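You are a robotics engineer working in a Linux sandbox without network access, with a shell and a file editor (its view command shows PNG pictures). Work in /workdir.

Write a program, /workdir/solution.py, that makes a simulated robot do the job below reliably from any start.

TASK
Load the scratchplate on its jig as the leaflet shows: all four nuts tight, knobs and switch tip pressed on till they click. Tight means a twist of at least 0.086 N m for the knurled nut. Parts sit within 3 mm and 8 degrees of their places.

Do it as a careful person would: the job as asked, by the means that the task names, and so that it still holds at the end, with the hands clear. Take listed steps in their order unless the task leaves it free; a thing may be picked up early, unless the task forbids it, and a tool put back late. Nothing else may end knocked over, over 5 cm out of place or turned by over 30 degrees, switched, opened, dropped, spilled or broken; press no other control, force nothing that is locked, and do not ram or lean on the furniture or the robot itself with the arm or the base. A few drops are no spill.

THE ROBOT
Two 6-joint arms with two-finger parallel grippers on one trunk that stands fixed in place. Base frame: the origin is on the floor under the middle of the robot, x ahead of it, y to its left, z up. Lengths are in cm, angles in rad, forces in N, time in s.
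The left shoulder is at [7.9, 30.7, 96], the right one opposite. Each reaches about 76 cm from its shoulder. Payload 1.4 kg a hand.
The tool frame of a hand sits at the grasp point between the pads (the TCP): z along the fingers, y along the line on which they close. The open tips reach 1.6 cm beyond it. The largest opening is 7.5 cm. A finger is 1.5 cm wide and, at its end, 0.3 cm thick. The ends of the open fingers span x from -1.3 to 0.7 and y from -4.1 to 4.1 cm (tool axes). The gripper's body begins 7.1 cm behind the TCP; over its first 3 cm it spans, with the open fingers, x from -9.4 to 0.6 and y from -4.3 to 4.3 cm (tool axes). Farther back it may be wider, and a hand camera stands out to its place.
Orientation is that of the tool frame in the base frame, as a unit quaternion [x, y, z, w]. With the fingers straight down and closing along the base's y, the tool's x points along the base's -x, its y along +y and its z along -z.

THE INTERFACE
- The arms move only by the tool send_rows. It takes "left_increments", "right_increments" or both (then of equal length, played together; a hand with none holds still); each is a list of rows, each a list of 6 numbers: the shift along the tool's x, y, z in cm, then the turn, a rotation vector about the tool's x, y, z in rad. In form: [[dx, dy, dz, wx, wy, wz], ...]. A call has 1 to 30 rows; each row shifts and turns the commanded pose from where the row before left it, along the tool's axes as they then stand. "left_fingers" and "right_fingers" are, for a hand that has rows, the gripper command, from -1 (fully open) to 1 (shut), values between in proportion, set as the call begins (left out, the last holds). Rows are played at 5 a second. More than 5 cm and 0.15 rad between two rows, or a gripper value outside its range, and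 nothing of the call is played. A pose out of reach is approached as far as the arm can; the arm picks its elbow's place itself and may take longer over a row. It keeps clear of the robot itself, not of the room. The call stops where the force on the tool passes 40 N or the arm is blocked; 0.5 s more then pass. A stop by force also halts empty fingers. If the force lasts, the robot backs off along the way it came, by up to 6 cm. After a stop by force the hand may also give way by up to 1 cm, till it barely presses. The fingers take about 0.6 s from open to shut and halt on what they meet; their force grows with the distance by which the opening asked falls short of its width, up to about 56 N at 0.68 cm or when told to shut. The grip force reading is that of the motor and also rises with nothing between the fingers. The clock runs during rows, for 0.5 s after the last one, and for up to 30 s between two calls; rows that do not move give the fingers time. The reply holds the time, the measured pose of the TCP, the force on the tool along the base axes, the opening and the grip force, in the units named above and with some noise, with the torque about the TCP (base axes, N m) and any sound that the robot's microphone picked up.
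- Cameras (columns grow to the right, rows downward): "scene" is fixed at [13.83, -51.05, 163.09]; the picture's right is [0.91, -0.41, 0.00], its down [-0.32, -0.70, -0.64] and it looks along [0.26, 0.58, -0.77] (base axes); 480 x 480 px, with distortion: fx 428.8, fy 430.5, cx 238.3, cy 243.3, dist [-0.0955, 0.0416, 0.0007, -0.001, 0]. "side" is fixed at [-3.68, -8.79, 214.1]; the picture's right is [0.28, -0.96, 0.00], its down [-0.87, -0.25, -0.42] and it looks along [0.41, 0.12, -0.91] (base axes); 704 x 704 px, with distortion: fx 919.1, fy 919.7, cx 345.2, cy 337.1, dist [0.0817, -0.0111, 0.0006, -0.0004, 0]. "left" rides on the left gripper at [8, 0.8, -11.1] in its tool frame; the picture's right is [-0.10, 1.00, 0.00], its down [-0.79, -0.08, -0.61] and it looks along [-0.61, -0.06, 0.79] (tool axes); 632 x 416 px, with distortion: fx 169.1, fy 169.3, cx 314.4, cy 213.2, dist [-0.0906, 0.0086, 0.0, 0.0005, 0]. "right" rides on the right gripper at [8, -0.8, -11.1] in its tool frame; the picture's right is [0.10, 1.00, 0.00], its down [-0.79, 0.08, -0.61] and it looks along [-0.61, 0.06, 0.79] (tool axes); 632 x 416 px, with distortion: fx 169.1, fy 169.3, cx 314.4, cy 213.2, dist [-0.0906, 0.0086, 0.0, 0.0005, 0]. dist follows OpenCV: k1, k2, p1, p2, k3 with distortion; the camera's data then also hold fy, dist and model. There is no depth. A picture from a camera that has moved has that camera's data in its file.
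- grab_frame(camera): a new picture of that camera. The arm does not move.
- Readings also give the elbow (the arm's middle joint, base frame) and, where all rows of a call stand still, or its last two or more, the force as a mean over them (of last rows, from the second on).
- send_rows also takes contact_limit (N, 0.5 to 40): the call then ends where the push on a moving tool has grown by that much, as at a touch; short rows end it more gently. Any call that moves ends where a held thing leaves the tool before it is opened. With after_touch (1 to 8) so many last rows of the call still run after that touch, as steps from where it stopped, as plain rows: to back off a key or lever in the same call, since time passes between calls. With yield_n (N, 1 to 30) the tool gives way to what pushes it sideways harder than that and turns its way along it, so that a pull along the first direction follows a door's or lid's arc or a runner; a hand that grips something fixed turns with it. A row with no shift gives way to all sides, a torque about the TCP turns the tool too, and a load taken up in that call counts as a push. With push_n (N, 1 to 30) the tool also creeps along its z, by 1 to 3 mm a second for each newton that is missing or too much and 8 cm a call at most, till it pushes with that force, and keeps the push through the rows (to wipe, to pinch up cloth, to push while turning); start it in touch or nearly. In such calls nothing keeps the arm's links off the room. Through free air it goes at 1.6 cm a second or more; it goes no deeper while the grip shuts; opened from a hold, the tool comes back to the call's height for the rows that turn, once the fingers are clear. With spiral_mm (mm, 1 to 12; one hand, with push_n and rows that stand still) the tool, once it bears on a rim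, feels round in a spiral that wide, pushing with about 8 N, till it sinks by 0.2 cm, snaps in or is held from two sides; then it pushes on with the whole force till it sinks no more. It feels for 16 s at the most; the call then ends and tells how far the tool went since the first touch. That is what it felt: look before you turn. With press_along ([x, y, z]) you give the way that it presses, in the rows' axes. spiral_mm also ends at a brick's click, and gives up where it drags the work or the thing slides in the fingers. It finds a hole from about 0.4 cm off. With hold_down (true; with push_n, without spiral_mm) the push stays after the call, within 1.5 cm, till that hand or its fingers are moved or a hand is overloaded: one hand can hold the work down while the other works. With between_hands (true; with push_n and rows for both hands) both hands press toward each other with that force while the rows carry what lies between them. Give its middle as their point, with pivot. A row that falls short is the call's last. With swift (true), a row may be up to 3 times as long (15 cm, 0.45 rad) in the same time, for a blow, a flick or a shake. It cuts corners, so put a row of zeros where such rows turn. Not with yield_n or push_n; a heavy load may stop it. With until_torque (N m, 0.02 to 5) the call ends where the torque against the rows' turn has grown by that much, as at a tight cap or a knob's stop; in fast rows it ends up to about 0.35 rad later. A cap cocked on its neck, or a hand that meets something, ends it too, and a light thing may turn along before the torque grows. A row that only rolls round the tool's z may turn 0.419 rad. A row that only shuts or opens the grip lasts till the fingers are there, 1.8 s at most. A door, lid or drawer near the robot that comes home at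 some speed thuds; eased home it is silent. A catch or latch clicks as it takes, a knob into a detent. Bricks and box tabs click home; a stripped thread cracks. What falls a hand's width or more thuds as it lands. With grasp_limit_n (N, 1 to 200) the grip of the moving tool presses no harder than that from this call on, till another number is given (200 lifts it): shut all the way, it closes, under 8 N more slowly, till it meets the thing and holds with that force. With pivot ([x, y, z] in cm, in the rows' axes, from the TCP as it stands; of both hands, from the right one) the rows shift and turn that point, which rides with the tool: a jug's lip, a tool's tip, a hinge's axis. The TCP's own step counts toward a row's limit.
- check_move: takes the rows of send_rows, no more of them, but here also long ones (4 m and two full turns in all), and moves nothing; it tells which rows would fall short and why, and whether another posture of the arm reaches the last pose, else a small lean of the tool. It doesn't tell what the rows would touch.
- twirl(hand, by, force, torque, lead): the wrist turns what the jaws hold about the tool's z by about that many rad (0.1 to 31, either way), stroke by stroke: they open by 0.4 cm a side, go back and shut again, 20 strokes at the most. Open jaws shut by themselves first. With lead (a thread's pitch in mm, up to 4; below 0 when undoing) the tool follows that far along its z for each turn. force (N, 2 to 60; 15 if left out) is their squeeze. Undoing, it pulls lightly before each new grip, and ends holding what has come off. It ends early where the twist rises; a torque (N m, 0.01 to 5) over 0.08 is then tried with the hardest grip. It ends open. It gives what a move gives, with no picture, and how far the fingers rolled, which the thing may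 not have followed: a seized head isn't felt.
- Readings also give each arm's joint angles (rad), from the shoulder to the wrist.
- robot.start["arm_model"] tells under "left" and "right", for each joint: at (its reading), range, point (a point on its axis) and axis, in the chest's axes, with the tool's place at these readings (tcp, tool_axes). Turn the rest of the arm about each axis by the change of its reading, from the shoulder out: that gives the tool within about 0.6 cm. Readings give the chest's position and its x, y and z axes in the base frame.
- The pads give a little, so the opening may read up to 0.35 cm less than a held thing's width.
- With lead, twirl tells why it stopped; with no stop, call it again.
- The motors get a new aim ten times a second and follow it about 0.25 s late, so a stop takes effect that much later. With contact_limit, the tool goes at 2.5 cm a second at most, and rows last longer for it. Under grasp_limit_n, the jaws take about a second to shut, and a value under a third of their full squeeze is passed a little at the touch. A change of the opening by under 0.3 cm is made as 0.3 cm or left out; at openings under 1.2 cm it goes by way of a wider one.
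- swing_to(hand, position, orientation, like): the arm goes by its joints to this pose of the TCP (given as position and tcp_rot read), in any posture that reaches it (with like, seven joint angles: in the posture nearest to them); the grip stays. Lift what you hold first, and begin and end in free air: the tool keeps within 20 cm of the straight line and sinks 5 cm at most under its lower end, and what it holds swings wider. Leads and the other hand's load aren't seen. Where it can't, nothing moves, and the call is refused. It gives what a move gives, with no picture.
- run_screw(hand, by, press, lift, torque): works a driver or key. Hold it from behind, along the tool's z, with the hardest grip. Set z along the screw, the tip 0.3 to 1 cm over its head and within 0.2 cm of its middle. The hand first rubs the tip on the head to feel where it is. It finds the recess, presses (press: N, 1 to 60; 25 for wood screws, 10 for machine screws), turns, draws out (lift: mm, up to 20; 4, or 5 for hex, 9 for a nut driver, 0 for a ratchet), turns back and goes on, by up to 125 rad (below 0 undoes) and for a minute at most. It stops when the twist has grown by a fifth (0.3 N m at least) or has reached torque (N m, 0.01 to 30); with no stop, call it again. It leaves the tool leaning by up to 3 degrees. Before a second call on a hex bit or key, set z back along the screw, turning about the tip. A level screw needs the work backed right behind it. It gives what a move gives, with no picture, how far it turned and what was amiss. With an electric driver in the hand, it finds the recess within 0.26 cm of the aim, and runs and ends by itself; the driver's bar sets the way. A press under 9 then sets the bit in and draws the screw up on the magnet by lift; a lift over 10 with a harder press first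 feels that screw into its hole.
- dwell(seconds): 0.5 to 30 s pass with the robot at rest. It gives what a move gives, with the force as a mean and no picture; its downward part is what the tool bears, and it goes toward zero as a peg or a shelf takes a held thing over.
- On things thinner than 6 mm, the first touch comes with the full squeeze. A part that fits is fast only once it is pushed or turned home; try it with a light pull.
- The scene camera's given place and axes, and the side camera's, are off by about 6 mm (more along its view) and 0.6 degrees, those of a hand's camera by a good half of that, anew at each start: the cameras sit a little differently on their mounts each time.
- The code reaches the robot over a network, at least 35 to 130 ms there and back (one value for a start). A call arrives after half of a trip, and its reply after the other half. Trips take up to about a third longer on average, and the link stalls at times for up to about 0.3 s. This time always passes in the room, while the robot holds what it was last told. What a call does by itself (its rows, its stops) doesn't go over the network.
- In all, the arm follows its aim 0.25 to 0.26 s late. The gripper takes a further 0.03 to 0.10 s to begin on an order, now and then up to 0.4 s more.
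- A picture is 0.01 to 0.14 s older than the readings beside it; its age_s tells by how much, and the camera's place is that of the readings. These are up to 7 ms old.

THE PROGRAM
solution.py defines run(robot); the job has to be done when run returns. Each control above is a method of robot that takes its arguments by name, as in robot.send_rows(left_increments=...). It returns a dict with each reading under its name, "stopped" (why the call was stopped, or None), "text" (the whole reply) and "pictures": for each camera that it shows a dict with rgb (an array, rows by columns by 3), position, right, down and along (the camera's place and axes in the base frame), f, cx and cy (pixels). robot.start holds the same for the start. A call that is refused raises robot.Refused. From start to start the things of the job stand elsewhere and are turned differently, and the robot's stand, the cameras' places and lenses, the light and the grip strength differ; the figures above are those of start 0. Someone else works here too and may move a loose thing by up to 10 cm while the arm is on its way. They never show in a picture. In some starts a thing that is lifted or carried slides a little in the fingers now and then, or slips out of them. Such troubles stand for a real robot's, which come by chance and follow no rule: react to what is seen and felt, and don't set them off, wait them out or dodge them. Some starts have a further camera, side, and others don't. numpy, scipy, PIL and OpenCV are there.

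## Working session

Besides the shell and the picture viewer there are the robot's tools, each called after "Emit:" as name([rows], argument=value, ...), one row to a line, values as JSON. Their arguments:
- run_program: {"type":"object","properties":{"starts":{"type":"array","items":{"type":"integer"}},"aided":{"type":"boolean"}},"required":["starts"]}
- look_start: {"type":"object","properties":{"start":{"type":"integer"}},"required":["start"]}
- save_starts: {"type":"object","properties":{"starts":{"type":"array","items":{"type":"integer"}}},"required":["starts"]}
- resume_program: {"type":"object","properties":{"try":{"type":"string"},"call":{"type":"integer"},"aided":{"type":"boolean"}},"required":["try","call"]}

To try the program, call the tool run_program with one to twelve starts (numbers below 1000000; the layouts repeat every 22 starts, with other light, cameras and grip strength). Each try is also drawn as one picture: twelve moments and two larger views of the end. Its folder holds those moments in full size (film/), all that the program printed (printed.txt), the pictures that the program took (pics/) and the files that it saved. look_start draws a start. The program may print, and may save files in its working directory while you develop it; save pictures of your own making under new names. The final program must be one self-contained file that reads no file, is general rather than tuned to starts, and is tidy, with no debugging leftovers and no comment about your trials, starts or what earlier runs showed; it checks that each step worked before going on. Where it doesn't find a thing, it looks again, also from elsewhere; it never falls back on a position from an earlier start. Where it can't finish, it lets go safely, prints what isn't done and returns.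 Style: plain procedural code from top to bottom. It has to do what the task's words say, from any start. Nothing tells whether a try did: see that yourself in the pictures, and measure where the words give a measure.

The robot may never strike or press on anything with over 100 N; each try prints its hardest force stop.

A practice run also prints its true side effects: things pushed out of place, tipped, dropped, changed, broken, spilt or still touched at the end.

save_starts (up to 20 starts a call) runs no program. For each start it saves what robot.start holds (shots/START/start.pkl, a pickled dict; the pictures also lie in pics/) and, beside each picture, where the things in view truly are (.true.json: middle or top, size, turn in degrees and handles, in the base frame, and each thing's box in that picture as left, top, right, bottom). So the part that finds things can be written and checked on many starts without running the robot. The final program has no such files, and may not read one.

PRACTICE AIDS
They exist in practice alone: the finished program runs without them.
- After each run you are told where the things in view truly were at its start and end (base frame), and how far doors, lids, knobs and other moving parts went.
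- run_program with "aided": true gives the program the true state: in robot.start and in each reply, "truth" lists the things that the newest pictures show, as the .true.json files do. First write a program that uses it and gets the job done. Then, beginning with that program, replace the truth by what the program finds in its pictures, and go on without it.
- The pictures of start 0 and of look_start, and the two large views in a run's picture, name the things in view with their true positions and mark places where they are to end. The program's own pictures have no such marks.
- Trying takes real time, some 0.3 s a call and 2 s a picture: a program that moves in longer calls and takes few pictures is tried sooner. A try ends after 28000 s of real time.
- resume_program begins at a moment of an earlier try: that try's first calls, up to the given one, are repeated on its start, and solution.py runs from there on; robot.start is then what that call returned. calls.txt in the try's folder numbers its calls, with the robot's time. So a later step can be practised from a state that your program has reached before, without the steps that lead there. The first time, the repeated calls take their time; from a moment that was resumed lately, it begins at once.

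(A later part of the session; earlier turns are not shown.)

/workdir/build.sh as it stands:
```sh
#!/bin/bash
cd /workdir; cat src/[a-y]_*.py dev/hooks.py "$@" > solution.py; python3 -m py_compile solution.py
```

```bash
cd /workdir && cat src/d_plan.py
```

```text
# ---------------------------------------------------------------- the room

POSTS = [(6.8, 10.4), (7.0, -5.6), (-6.2, 10.4)]
POST_TOP = 3.6
STAND = (0.0, -32.6)  # the middle of the two rails on which the plate can be set down
MAP_CELL = 0.1
MAP_X, MAP_Y = np.arange(-45, 30, MAP_CELL), np.arange(-70, 40, MAP_CELL)
MARGINS = (0.1, 0.25, 0.5)

# The robot's own beam and its left pedestal as boxes. Balls round the wrist and round the hand: their middles, and
# the radii that they need toward the robot and toward the wall.
ROBOT_BOXES = np.array([[(-6, -42.6, 78.7), (15.1, 42.6, 85)], [(-6, 24.4, 80), (9.6, 35.6, 98.5)]])
WRIST_BALLS = [((0, 0, 0), 4.3, 3.3), ((4.5, 0, 0), 4.3, 3.5), ((0, 0, 7.4), 4.3, 4.0)]
HAND_BALLS = [((8.5, 0, -11.5), 3.3, 2.1)] + [((x, side * y, z), *radii) for side in (1, -1) for x, y, z, *radii in (
    (0, 4, -8.5, 3.7, 1.5), (-8.5, 4, -8.5, 3.7, 1.5), (0, 3.5, 0.5, 2.7, -np.inf), (-3, 4.5, -4, 2.85, -np.inf))]


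def cells(points):
    return (np.clip((points[..., 0] - MAP_X[0]) / MAP_CELL + 0.5, 0, len(MAP_X) - 1).astype(int),
            np.clip((points[..., 1] - MAP_Y[0]) / MAP_CELL + 0.5, 0, len(MAP_Y) - 1).astype(int))


def round_kernel(radius):
    return cv2.getStructuringElement(cv2.MORPH_ELLIPSE, (2 * int(round(radius / MAP_CELL)) + 1,) * 2)


def paint(parts):
    """A map of the heights of the jig and of some parts."""
    blocks = [(JIG_TOP, JIG_OUTLINE)] + [(POST_TOP, disc(1.2, post)) for post in POSTS]
    for part in parts:
        for solid in bodies(part["kind"]):
            points = apply(part["pose"], corners(solid))
            blocks.append((points[:, 2].max(), points[:, :2]))
    heights = np.zeros((len(MAP_X), len(MAP_Y)), np.float32)
    for height, outline in sorted(blocks, key=lambda block: block[0]):
        spots = np.round((outline - [MAP_X[0], MAP_Y[0]])[:, ::-1] / MAP_CELL * 16).astype(np.int32)
        cv2.fillConvexPoly(heights, cv2.convexHull(spots), float(height), shift=4)
    return heights


def level_tops():
    """A map of the heights of what a part can lie on."""
    return paint([part for part in state["parts"] if part["kind"] in ("plate", "strip")])


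def support(point):
    return float(level_tops()[cells(np.asarray(point))])


def map_room(views):
    """Find the bare bench top, the wall at its side, and what else stands on it."""
    layers = [colour_layer([view], "green", 0.0, MAP_X[::4], MAP_Y[::4]) for view in views]
    green = cv2.resize(np.sort(layers, 0)[-2], (len(MAP_Y), len(MAP_X))) > 0.45
    near = (MAP_X > -22) & (MAP_X < 5)
    state["wall"] = MAP_Y[green[near].mean(0) > 0.4].max(initial=14.0) + 0.3
    front = MAP_X[green[:, (MAP_Y > -40) & (MAP_Y < 14)].mean(1) > 0.5].min(initial=-10.0)
    known = cv2.dilate(paint(state["parts"]), round_kernel(1.5)) + cv2.dilate(paint([]), round_kernel(4.0)) > 0
    other = (~green & ~known & (MAP_X > front + 1.5)[:, None] & (MAP_Y < state["wall"] - 1.5)).astype(np.uint8)
    thin, bulky = (cv2.morphologyEx(other, cv2.MORPH_OPEN, round_kernel(radius)) for radius in (0.4, 1.5))
    state["stand"] = paint([part for part in state["parts"] if part["kind"] == "plate"]) > paint([])
    state["ground"] = np.minimum(2.5 * MAP_CELL * cv2.distanceTransform(bulky, cv2.DIST_L2, 3)
                                 + np.float32(0.7) * thin, 14)
    state["ground"][:, MAP_Y > state["wall"]] = 99
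    loose = [part for part in state["parts"] if part["kind"] not in ("plate", "strip")]
    state["bare"] = green | (cv2.dilate(paint(loose) - paint([]), round_kernel(1.0)) > 0) & (state["ground"] == 0)


def height_maps(but=None):
    """Heights of everything but one part, widened by each of the margins."""
    heights = np.maximum(state["ground"], paint([part for part in state["parts"] if part is not but]))
    return [cv2.dilate(heights, round_kernel(margin)) for margin in MARGINS]


def finger_probes(levels, spacing):
    rows = []
    for z in levels:
        back, thick = (np.interp(-z, (-1.6, 1.16, 4.84, 7), values)
                       for values in ((-0.5, -2.9, -6.3, -7.5), (0.28, 0.76, 2.3, 2.6)))
        rows += [(0.63, 0, z), (0.63, thick / 2, z), (back, 0, z)]
        rows += [(0.63 + share * (back - 0.63), thick + share * (0.28 - thick), z)
                 for share in np.linspace(0, 1, int((0.63 - back) / spacing) + 2)]
    return np.array(rows)


TIP_PROBES = finger_probes((1.6, 1.3, 1.0, 0.6, 0.2, -0.3, -0.8, -1.4), 0.3)
ROOT_PROBES = finger_probes(np.arange(-2.0, -7.0, -0.8), 0.9)
BODY_PROBES = np.array([(x, y, z) for x in np.linspace(0.7, -9.4, 7) for y in np.linspace(-4.6, 4.6, 7) for z in (-7, -10.2)]
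                       + [(x, y, -6.6) for x in (0.7, -1, -3) for y in (-5, 5)]
                       + [(-9.6, y, z) for y in np.linspace(-4.6, 4.6, 9) for z in (-7.3, -8.0, -8.7, -9.4)]
                       + [(x, y, z) for x, z in ((3, -10.5), (5, -10.8), (7, -11.2), (9.0, -10.3), (10.5, -12.2)) for y in (-2.1, 0, 2.1)])


def clearance(poses, opening, maps, extra=np.zeros((0, 3))):
    """How many of the margins the hand, and extra points in its frame, keep at each pose."""
    def clear(points, layers, gap):
        spots = np.einsum("kij,nj->kni", poses[:, :3, :3], points) + poses[:, None, :3, 3]
        index = cells(spots)
        return sum((spots[..., 2] > layer[index] + gap).all(1).astype(int) for layer in layers)

    tips, roots = (np.vstack([on_finger(probes, side, opening) for side in (1, -1)]) for probes in (TIP_PROBES, ROOT_PROBES))
    return (clear(np.vstack([tips, extra]), maps, 0.02) * clear(roots, maps[2:], 0.2)
            * clear(BODY_PROBES, maps[2:], 0.4))


def arm_room(hand, poses):
    """The arm's slack at bench poses; negative also where it would meet the wall or the robot, or was blocked lately."""
    reads = read_pose(hand, poses)
    joints = inverse(hand, reads)[0]
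    link = shift(apply(reads, WRIST)) @ turn(2, joints[:, 0]) @ turn(1, joints[:, 1:4].sum(1) - np.pi)
    room, bench = slack(hand, reads), inv(state["bench"] @ to_pose(state[hand]["errors"][:6]))
    for frames, balls in ((link, WRIST_BALLS), (reads, HAND_BALLS)):
        for point, to_robot, to_wall in balls:
            middle = apply(frames, point)
            mirrored = middle * [1, SIDE[hand], 1]
            gaps = [np.linalg.norm(mirrored - np.clip(mirrored, *block), axis=1) - to_robot for block in ROBOT_BOXES]
            room = np.minimum(room, 0.15 * np.min(gaps + [state["wall"] - apply(bench, middle)[:, 1] - to_wall], 0))
    for posture in state[hand]["barred"]:
        room = np.minimum(room, np.linalg.norm(joints - posture, axis=1) - 0.08)
    return room


def raised(pose, by):
    return shift(0, 0, by) @ pose


def merit(hand, poses, opening, maps):
    """How good tool poses are to come down to; minus infinity where they are not possible."""
    scores = np.full(len(poses), -np.inf)
    room = arm_room(hand, poses)
    good = np.flatnonzero(room > 0.08)
    if len(good):
        room = np.minimum(room[good], arm_room(hand, raised(poses[good], 6)) + 0.05)
        margins = clearance(poses[good], opening, maps) * (room > 0.08)
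        scores[good] = np.array([-np.inf, -2.0, -0.7, 0.0])[margins] + 5 * (np.minimum(room, 0.4) - 0.4)
    return scores


# ------------------------------------------------------------------ travel

PARKING = {"left": (28, 30, 95), "right": (28, -38, 95)}


def outward(hand, point):
    """The heading from an arm's shoulder to a bench point."""
    way = np.asarray(point)[:2] - apply(inv(state["bench"]), [6, 30 * SIDE[hand], 96])[:2]
    return np.arctan2(way[1], way[0])


def easiest(hand, corner, heading=None):
    """The pose at a place that the arm takes most easily."""
    leans = np.arange(-0.5, 0.9, 0.1)
    poses = hand_pose(corner, outward(hand, corner) if heading is None else heading, leans)
    return poses[np.argmax(np.minimum(arm_room(hand, poses), 0.45) - 0.1 * abs(leans - 0.15))]


def held_probes(hand):
    part = state[hand]["held"]
    if part is None:
        return np.zeros((0, 3))
    return apply(part["grip"], np.vstack([edge_points(solid["outline"], height, 0.5)[:, 0] for solid in bodies(part["kind"])
                                          for height in (solid["bottom"], solid["top"])]))


def by_joints(hand, start, end):
    """Bench poses between two, with all joints turning evenly."""
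    first, last = inverse(hand, read_pose(hand, np.array([start, end])))[0]
    count = int(max(norm(corner_of(end) - corner_of(start)) / 2.6, norm(last - first) / 0.12)) + 2
    return list(true_pose(hand, forward(hand, np.linspace(first, last, count + 1)[1:-1])))


def crossings(hand, up, over):
    """Ways from one pose to another, as lists of poses between them, the plainest first."""
    yield []
    yield by_joints(hand, up, over)
    middle = (corner_of(up) + corner_of(over)) / 2
    for nearer, higher in ((0, 0), (0, 4), (8, 4), (16, 8)):
        via = easiest(hand, middle + apply(turn(2, outward(hand, middle)), (-nearer, 0, higher)))
        yield by_joints(hand, up, via) + [via] + by_joints(hand, via, over)


def free_way(hand, goal, opening):
    """A way straight up, across at a safe height and straight down to a pose, as a list of poses; None if there is none."""
    arm = state[hand]
    start, maps, extra = arm["aim"], height_maps(arm["held"]), held_probes(hand)
    floor = min(0.03, arm_room(hand, np.array([start, goal])).min() - 0.03)

    def free(poses, width, below, margins):
        return arm_room(hand, poses).min() > floor and clearance(raised(poses, -below), width, maps, extra).min() >= margins

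    widths = np.linspace(reading(hand, "gripper_width"), opening, 5)
    for caution in ((0.7, 3), (0.3, 1)):
        for height in (0, 4, 5.5, 7, 8.5, 10, 12, 15, 19):
            up, over = (raised(end, max(0, height - corner_of(end)[2])) for end in (start, goal))
            if free(over[None], opening, *caution) and all(free(up[None], width, *caution) for width in widths):
                for via in crossings(hand, up, over):
                    way = [up] + via + [over]
                    if free(np.array(sum((between(p, q, 0.7) for p, q in zip(way, way[1:])), [])), opening, *caution):
                        return way + [over, goal] * int(height > corner_of(goal)[2])
    return None


def travel(hand, goal, opening=None, settled=True):
    """Go to a pose by a free way, and set the fingers at its top."""
    arm, before = state[hand], reading(hand, "gripper_width")
    way = free_way(hand, goal, before if opening is None else opening)
    if way is None:
        raise barring(hand, goal, "there is no free way")
    arm["parked"], resets = False, opening is not None and abs(opening - before) > 0.8
    if not resets or np.allclose(way[0], arm["aim"]) or move(hand, way[0]):
        poses, options = way[:1] + way, dict(opening=opening, wait=1 * resets)
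        if settle(hand, *poses, within=0.15, **options) if settled else move(hand, *poses, **options):
            return
    raise barring(hand, goal, "the arm was stopped on its way")


def barring(hand, goal, why):
    """Keep the planning away from a pose that the arm did not get to; returns the exception that says so."""
    state[hand]["barred"].append(inverse(hand, read_pose(hand, goal))[0])
    return Blocked(why)


def back_off():
    """After an arm was blocked, move it a little: up if it is low, else to where it has most room."""
    for hand in SIDE:
        if not state[hand]["parked"]:
            here = where(hand)
            ways = np.array([(0, 0, 3)] if corner_of(here)[2] < 7 else
                            [(x, y, z) for x in (-2, 0, 2) for y in (-2, 0, 2) for z in (0, 2)])
            way = state["bench"][:3, :3] @ ways[np.argmax(arm_room(hand, shift(ways) @ here))]
            play(hand, [shift(way * share) @ state[hand]["command"] for share in (0.3, 0.7, 1, 1)])
            state[hand]["aim"] = where(hand)


def park(hand):
    """Put an arm up and out of the other one's way."""
    if not state[hand]["parked"]:
        goal = true_pose(hand, hand_pose(PARKING[hand], 0, 0))
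        halfway = (corner_of(state[hand]["aim"]) + corner_of(goal)) / 2
        if corner_of(state[hand]["aim"])[2] < 14:
            travel(hand, easiest(hand, [*halfway[:2], 15.0]), settled=False)
        move(hand, goal, step=4)
        state[hand]["parked"] = True


# ------------------------------------------------------------------- grips

PAD = np.array([(0.62, 0, 1.6), (-0.49, 0, 1.57), (-1.3, 0, 0.64), (-1.3, 0, -1.16), (0.64, 0, -1.16)])
ALONG, ACROSS, ANY_WAY = (0, np.pi), (-np.pi / 2, np.pi / 2), np.arange(24) * np.pi / 12

LEANS = (*np.arange(-0.6, 0.65, 0.1), *np.arange(0.7, 1.01, 0.05))
HANDY = (-18, -5)
OFF_MIDDLE = (0, -1.2, 1.2, -2.0, 2.0, -2.6, 2.6)

# Where each kind may be held: the place (x, y), the lowest point of the fingers, the height of the contact,
# the width, the headings, and how much worse it is than the best grip.
GRIPS = {
    "pickup": [(x, 0, 0.65, 1.55, 1.39, ALONG, 0.5 * abs(x)) for x in OFF_MIDDLE] + [(0, 0, 0.65, 1.55, 6.6, ACROSS, 1.5)],
    "cap": [(x, 0, floor, contact, 1.84, ALONG, worse + 0.5 * abs(x)) for x in OFF_MIDDLE
            for floor, contact, worse in ((0.6, 1.3, 0), (1.15, 1.55, 1.2))] + [(0, 0, 0.6, 1.3, 6.98, ACROSS, 2.0)],
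    "switch": [(0, 0, 1.75, 2.25, 1.76, ALONG, 0), (0, 0, 1.75, 2.25, 1.53, ACROSS, 0), (0, 0, 2.62, 3.0, 0.87, ANY_WAY, 1.2)],
    "jack": [(0, 0, 1.4, 1.9, 1.85, ALONG, 0), (0, 0, 1.4, 1.9, 2.35, ACROSS, 0), (0, 0, 2.28, 2.7, 0.91, ANY_WAY, 1.2)],
    "pot": [(0, 0, 0.55, 1.0, 2.38, np.add.outer(ALONG, (-0.2, 0, 0.2)).ravel(), 0),
            (0, 0, 1.42, 1.9, 0.86, ANY_WAY, 0.5)],
    "plate": [(0.4, 4.8, -0.3, 0.1, 3.68, (0,), 0.3), (0.4, -0.8, -0.3, 0.1, 3.68, (0,), 0)],
    "nut": [(0, 0, -0.2, 0.2, 1.52, ANY_WAY, 0), (0, 0, 0.04, 0.25, 1.52, ANY_WAY, 0.6)],
    "knob": [(0, 0, 0.35, 0.8, 1.9, ANY_WAY, 0)],
    "tip": [(0, 0, 0.5, 0.9, 0.84, ANY_WAY, 0)],
}


def pad_pose(lean, floor, contact):
    """Tool pose, heading along x, whose pads end at a floor and have their middle on the z axis at the contact."""
    pose = hand_pose((0, 0, 0), 0, lean)
    outline = apply(pose, PAD)
    pose, outline = raised(pose, floor - outline[:, 2].min()), outline + [0, 0, floor - outline[:, 2].min()]
    crossings = [p[0] + (q[0] - p[0]) * (contact - p[2]) / (q[2] - p[2])
                 for p, q in zip(outline, np.roll(outline, -1, 0)) if (p[2] - contact) * (q[2] - contact) < 0]
    lowest = outline[outline[:, 2] < floor + (contact - floor) / 3, 0].mean()
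    return shift(-(0.7 * np.mean(crossings) + 0.3 * lowest), 0, 0) @ pose


def grips(kind, tight):
    """Ways to hold a kind: tool poses in its frame, widths and merits. tight adds poorer ones for narrow places."""
    offsets = [(0, 0)] + [(-0.33, 0), (0.3, 0), (0, 0.35), (-0.33, 0.35)] * tight
    rows = [(flat(x, y, heading) @ shift(forth, 0, up) @ pad_pose(lean, floor, contact), width,
             -worse - 0.8 * abs(lean - 0.15) - 2 * (abs(forth) + up) - 40 * max(0, lean - 0.72) ** 2 * (kind == "plate"))
< truncated lines 289-294 >
...es, openings, maps):
    scores = np.zeros(len(poses))
    for opening in np.unique(openings):
        scores[openings == opening] = merit(hand, poses[openings == opening], min(opening, FULL_OPENING), maps)
    return scores


def approaches(hand, pose, ways, maps, slants=()):
    """For each way to hold a part at a pose: the merit, the tool's pose and its opening when it comes down.

    The hand may also come at one of some slants, rolled and turned; the part then rights itself between the pads."""
    tools, widths = pose @ ways[0], ways[1]
    options = [(0.0, tools, widths + 1.1), (-0.8, tools, widths + 0.6)]
    options += [(np.where(widths < 3, -2.0, -np.inf), tools @ shift(0, aside, 0), widths + 1.2) for aside in (-0.48, 0.48)]
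    pads = shift(apply(tools, (0, 0, 1.3))) @ turn(2, np.arctan2(tools[:, 1, 1], tools[:, 0, 1]) - np.pi / 2)
    may_sink = np.clip(corner_of(tools)[:, 2] - pose[2, 3] - 0.05, 0, 0.4)
    for bank, skew in slants:
        for gap, worse in ((1.2, 0.8), (0.8, 2.0)):
            openings = widths + gap + 2 * abs(skew)
            lifts = shift(0, 0, np.maximum(openings / 2 * np.sin(abs(bank)) - may_sink, 0))
            options.append((np.where(widths < 3, -worse - 18 * bank ** 2 - 4 * abs(skew), -np.inf),
                            lifts @ pads @ turn(2, skew) @ turn(0, bank) @ inv(pads) @ tools, openings))
    scores = np.array([bonus + merits(hand, poses, openings, maps) for bonus, poses, openings in options])
    best = np.argmax(scores, 0), np.arange(len(tools))
    poses, openings = (np.array([option[k] for option in options])[best] for k in (1, 2))
    return scores[best], inv(pose) @ poses, openings


def slants_for(kind, tight):
    """The rolls and turns of the hand that a kind puts up with."""
    long = kind in ("pickup", "cap")
    banks = (-0.4, -0.22, 0, 0.22, 0.4) * long or (-0.52, -0.38, -0.22, 0.22, 0.38, 0.52) * (tight and kind not in ("plate", "nut"))
    return [(bank, skew) for bank in banks for skew in ((-0.4, -0.2, 0, 0.2, 0.4) if long and tight else (0,)) if bank or skew]


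def twins(kind, pose):
    """The poses in which a kind looks the same."""
    return pose @ turn(2, np.arange(0, 2 * np.pi - 0.01, np.pi / 12 if kind in ROUND else PERIODS.get(kind, np.pi)))


def best_move(hand, start, targets, ways, maps):
    """The best way from some approaches to one of some targets; its merit is minus infinity if there is none."""
    scores, tools, openings = start
    usable = np.flatnonzero(np.isfinite(scores))
    best = dict(merit=-np.inf)
    for target in targets if len(usable) else ():
        total = (scores + ways[2])[usable] + merits(hand, target @ ways[0][usable], ways[1][usable] + 0.6, maps)
        if total.max() > best["merit"]:
            k = usable[np.argmax(total)]
            best = dict(merit=total.max(), hand=hand, approach=tools[k], opening=min(openings[k], FULL_OPENING),
                        grip=ways[0][k], width=ways[1][k], target=target)
    return best


def footprint(kind, pose):
    """Points along the outline of a part as seen from above."""
    points = points_of(kind, pose)[:, :2]
    return edge_points(points[ConvexHull(points).vertices], 0, 0.4)[:, 0]


def free_places(kind, stance, maps, count=10):
    """Poses in which a kind, standing as it does about the origin, fits on the bare bench: a group for each handy spot."""
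    room = cv2.distanceTransform((state["bare"] & (maps[0] == 0)).astype(np.uint8), cv2.DIST_L2, 3) * MAP_CELL
    outline = footprint(kind, stance)
    spots = np.stack(np.meshgrid(np.arange(-27, 6.0), np.arange(-46, 18.0), indexing="ij"), -1).reshape(-1, 2)
    spots, yaws = spots[room[cells(spots)] > 0.8], np.arange(12) * np.pi / 6
    gaps = np.array([room[cells(spots[:, None] + apply(turn(2, yaw), outline)[:, :2])].min(1) for yaw in yaws]).T
    costs = np.linalg.norm(spots - HANDY, axis=1) - 5 * np.minimum(gaps, 2.0).mean(1)
    chosen = []
    for k in np.argsort(costs):
        if len(chosen) < count and gaps[k].max() > 0.5 and all(norm(spots[k] - spots[other]) > 5.5 for other in chosen):
            chosen.append(k)
    return [flat(*spots[k], yaws[gaps[k] > 0.5]) @ stance for k in chosen]


def stops(part, maps):
    """Groups of poses in which a part can be set down on its way, the likeliest group first."""
    kind = part["kind"]
    if kind == "plate":
        return [[resting(kind, STAND[0] + dx, STAND[1] + dy, yaw) for dy, yaw in ((0.8, 0), (1.5, 0), (1.3, -0.15), (0.7, -0.3))]
                for dx in (-2.6, -3.6)]
    period = 0.1 if kind in ROUND else PERIODS.get(kind, np.pi)
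    return [group[(yaw_of(group) + 0.01) % (2 * np.pi) < period] for group in free_places(kind, np.eye(4), maps)]


def touches(part, spots, maps):
    """For each hand, the poses in which its shut fingertips rest on spots of a part, which spots, and their merits.

    Laid over on its side, the hand reaches farther."""
    angles = [(heading, lean, 0) for heading in np.arange(-1.2, 1.21, 0.2) for lean in np.arange(0.1, 0.95, 0.1)]
    angles += [(-side * heading, 0, side * bank) for side in (1, -1) for heading in np.arange(0.9, 2.2, 0.1)
               for bank in np.arange(0.7, 1.16, 0.05)]
    index, (heading, lean, bank) = np.repeat(np.arange(len(spots)), len(angles)), np.tile(angles, (len(spots), 1)).T
    fingertip = shift(np.where(bank, 0.45, 0.4 * (not upright(part))), 0.28 * np.sign(bank))
    tools = {hand: hand_pose(spots[index], outward(hand, spots[0]) + heading, lean, bank) @ fingertip for hand in SIDE}
    return {hand: (tools[hand], index, merit(hand, tools[hand], 0.0, maps) - lean - 2 * abs(bank) - (hand == "right"))
            for hand in SIDE}


def best_stroke(part, options, bonuses, path, maps):
    """The best of some touches from which to follow a path, with a bonus for each spot."""
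    best = dict(merit=-np.inf)
    for hand, (tools, index, starts) in options.items():
        likely = np.argsort(-starts - bonuses[index])[:150]
        scores = bonuses[index[likely]] + np.min([starts[likely]] + [
            merit(hand, shift(way) @ tools[likely], 0.0, maps) for way in path[::-(len(path) // 3 + 1)]], 0)
        if scores.max() > best["merit"]:
            best = dict(merit=scores.max(), hand=hand, path=path, approach=inv(part["pose"]) @ tools[likely[np.argmax(scores)]])
    return best


def remoteness(room):
    """A map of how long the way is to an open place in front of the robot; narrow passages count for more."""
    costs = np.float32(MAP_CELL * np.interp(room, (0, 0.5, 3.5), (9, 4, 1)))
    goal = (room > 3) & (np.hypot(*np.meshgrid(MAP_X - HANDY[0], MAP_Y - HANDY[1], indexing="ij")) < 15)
    ways = np.float32(np.where(goal, 0, 999))
    for k in range(500):
        ways = np.minimum(ways, cv2.erode(ways, round_kernel(0.1) if k % 2 else None) + costs)
    return ways


def plan_drag(part, ease=None):
    """The best way to drag a part with the fingertips. ease(pose) tells how good a place is; else a less remote one is."""
    kind, pose, maps = part["kind"], part["pose"], height_maps(part)
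    centre, base, top = centre_of(kind, pose), bodies(kind)[0], bodies(kind)[-1]
    level = support(centre)
    free = (maps[0] <= level).astype(np.uint8)
    room = (cv2.distanceTransform(free, cv2.DIST_L2, 3) - cv2.distanceTransform(1 - free, cv2.DIST_L2, 3)) * MAP_CELL
    floor = level_tops() == level if level else state["bare"] | (cv2.dilate(paint([]), round_kernel(4.0)) > 0)
    outline = footprint(kind, pose)
    flat_top = upright(part) and kind in ("pickup", "cap", "knob")
    column = centre + np.outer(np.arange(3, -1, -0.02), (0, 0, 1))
    inside = np.any([(column @ planes[:, :3].T + planes[:, 3]).max(1) < 0 for planes in solids([part])], 0)
    spots = apply(pose, (top["rim"][:, 0] - 0.3 * top["rim"][:, 2])[::2] + [0, 0, top["top"]]) if flat_top else column[inside][:1]
    options, best, remote = touches(part, spots, maps), dict(merit=-np.inf), None if ease else remoteness(room)
    rolls = kind in ROUND + ("pot",) and not upright(part)
    for length in (3, 5.5, 8) + (1, 1.8) * rolls:
        for angle in np.arange(0, 2 * np.pi - 0.01, np.pi / (24 if rolls else 8)):
            way = np.array([np.cos(angle), np.sin(angle), 0])
            path = np.outer(np.linspace(0, length, int(length / 0.25)), way)
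            gaps = room[cells(outline + path[:, None])].min(1)
            if gaps.min() < min(gaps[0], 0.15 + 0.35 * flat_top) - 0.1 or not floor[cells(centre + path[-1])]:
                continue
            ahead = apply(inv(pose), spots + 1.3 * way)
            topples = flat_top & ((ahead @ base["planes"][:-2, :3].T + base["planes"][:-2, 3]).max(1) > 0)
            rolls_off = rolls * 12 * max(0, length * norm(np.cross(way, pose[:3, 2])) - 0.8)
            plan = best_stroke(part, options, np.where(topples, -np.inf, -1.5 - 0.1 * length - rolls_off), path, maps)
            if 0.5 * plan["merit"] > best["merit"]:
                onward = ease(shift(path[-1]) @ pose) if ease else -1.5 * remote[cells(centre + path[-1])]
                best = max(best, dict(plan, merit=0.5 * plan["merit"] + onward), key=lambda option: option["merit"])
    return best


def plan_tipping(part):
    """The best way to tip a fallen pickup or cap over one of its long edges with the fingertips, toward upright."""
    kind, pose, maps = part["kind"], part["pose"], height_maps(part)
    foot, crown = (bodies(kind)[k]["outline"][:, 1].max() for k in (0, -1))
    up, height, places = np.sign(pose[2, 1]), bodies(kind)[-1]["top"], np.arange(-2, 2.1)
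    cases = ([((foot * up, 0.1), (-foot * up, 0), -up * np.arccos(pose[2, 2]))] if pose[2, 2] > -0.8 else
             [((0.85 * side, 0), (crown * side, height), side * np.pi / 2) for side in (1, -1)])
    plans = [dict(merit=-np.inf)]
    for touch, edge, angle in cases:
        poses = pose @ shift(0, *edge) @ turn(0, angle * np.r_[np.linspace(0, 0.68, 15), 1]) @ inv(shift(0, *edge))
        path = apply(poses[:-1], (0, *touch)) - apply(pose, (0, *touch))
        if maps[0][cells(footprint(kind, poses[-1]))].max() <= support(centre_of(kind, pose)):
            options = touches(part, apply(pose, [(x, *touch) for x in places]), maps)
            plans.append(best_stroke(part, options, -0.4 * abs(places), np.vstack([path, path[-1] * [1.3, 1.3, 1]]), maps))
    return max(plans, key=lambda option: option["merit"])


def plan_move(part, target, tight=False):
    """The next move that brings a part to a target: straight there, or to a place where it can be taken anew."""
    kind, maps = part["kind"], height_maps(part)
    ways, targets = grips(kind, tight), twins(kind, target)
    starts = {hand: approaches(hand, part["pose"], ways, maps, slants_for(kind, tight)) for hand in SIDE}
    plan = dict(best_move("left", starts["left"], targets, ways, maps), final=True)
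    for group in stops(part, maps) if plan["merit"] < -2.5 else ():
        for stop in group:
            firsts = [best_move(hand, starts[hand], twins(kind, stop), ways, maps) for hand in SIDE]
            first = max(firsts, key=lambda option: option["merit"] - 0.3 * (option.get("hand") == "right"))
            if first["merit"] - 1.0 > plan["merit"]:
                onward = max(best_move("left", approaches("left", stop, ways, maps), targets, ways, maps)["merit"], -9)
                total = min(first["merit"], onward) + 0.3 * max(first["merit"], onward) - 1.0
                if total > plan["merit"]:
                    plan = dict(first, merit=total, final=False, onward=onward)
        if plan.get("onward", -9) > -1.6 and plan["merit"] > -8.0:
            break
    if tight:
        return plan

    def ease(pose):
        start = approaches("left", pose, ways, maps)
        return max(best_move("left", start, targets, ways, maps)["merit"], (start[0] + ways[2]).max() - 2, -7)

    if plan["merit"] < -3.2 and kind in ("pickup", "knob") and part.get("drags", 0) < 3:
        plan = max(plan, plan_drag(part, ease), key=lambda option: option["merit"])
    if plan["merit"] < -5:
        plan = max(plan, plan_move(part, target, True), key=lambda option: option["merit"])
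    return plan


def plan_righting(part):
    """The next move for a fallen part: nearly a quarter turn toward upright, or to a place where there is room for that."""
    kind, pose, maps = part["kind"], part["pose"], height_maps(part)
    body = np.vstack([corners(solid) for solid in bodies(kind) if np.ptp(solid["outline"]) > 1 or kind == "tip"])
    top = pose[:3, 2] if pose[2, 2] > -0.8 else pose[:3, 1]
    lying = grounded(kind, turn(2, -np.arctan2(top[1], top[0])) @ pose)
    low, high = apply(lying, body).min(0), apply(lying, body).max(0)
    lying, contact, (length, width, _) = shift(*-(low + high)[:2] / 2) @ lying, (low + high)[2] / 2, high - low
    standing = grounded(kind, turn(1, -1.3) @ lying, 0.05)
    rows = [(inv(lying) @ flat(x, 0, heading) @ pad_pose(lean, max(0.06, contact - 0.55), contact), size,
             -2 * x - 0.5 * abs(lean - 0.15) - 4 * max(0, -0.45 - lean) - (headings is ACROSS))
            for headings, size, places in ((ALONG, width, (0, 0.2, 0.4)), (ACROSS, length, (0,))) if size < 7
            for x in places for heading in headings for lean in np.arange(-0.65, 0.9, 0.05)]
    ways = [np.array(column) for column in zip(*rows)]
    turning = [ways[0], ways[1], np.where(ways[1] == width, ways[2], -np.inf)]

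    def best(starts, targets, ways):
        return max((best_move(hand, starts[hand], targets, ways, maps) for hand in SIDE),
                   key=lambda option: option["merit"] - 0.7 * (option.get("hand") == "right"))

    groups, rising = free_places(kind, lying, maps, 6), inv(lying) @ standing
    starts = {hand: approaches(hand, pose, ways, maps) for hand in SIDE}
    plan = best(starts, [stop @ rising for group in groups for stop in group], turning)
    starts = {hand: approaches(hand, pose, ways, maps, [(0, -0.3), (0, 0.3)]) for hand in SIDE}
    for group in groups:
        for stop in group if plan["merit"] < -3.5 else ():
            first = best(starts, [stop], ways)
            if first["merit"] - 1.5 > plan["merit"]:
                onward = best({hand: approaches(hand, stop, ways, maps) for hand in SIDE}, group @ rising, turning)
                if min(first["merit"], onward["merit"]) - 1.5 > plan["merit"]:
                    plan = dict(first, merit=min(first["merit"], onward["merit"]) - 1.5)
    return dict(plan, final=False)


def plan_next(part, target):
    """The next move for a part, however it lies. One that cannot be taken where it is gets dragged elsewhere."""
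    kind = part["kind"]
    if upright(part):
        plan = plan_move(part, target)
    else:
        plan = plan_tipping(part) if kind == "pickup" else plan_righting(part)
        if kind == "cap" and (plan["merit"] < -4 or part.get("misses", 0) > 2):
            plan = plan_tipping(part)
    return plan if np.isfinite(plan["merit"]) or kind == "plate" else plan_drag(part)
```

```bash
cd /workdir && cp -r src dev/src_ctx14 && ./build.sh dev/empty.py && tail -5 solution.py | cut -c1-150 && df -h /workdir | tail -1
```

```text
    for p in state['parts']: p.setdefault('views',[])
_track0=track_jig;_AG=[None]
def track_jig(*a,**k):
    r=_track0(*a,**k);_AG[0]=r[2:];return r
def agree(): return _AG[0]
/dev/vda        252G   24G   59G  29% /
```

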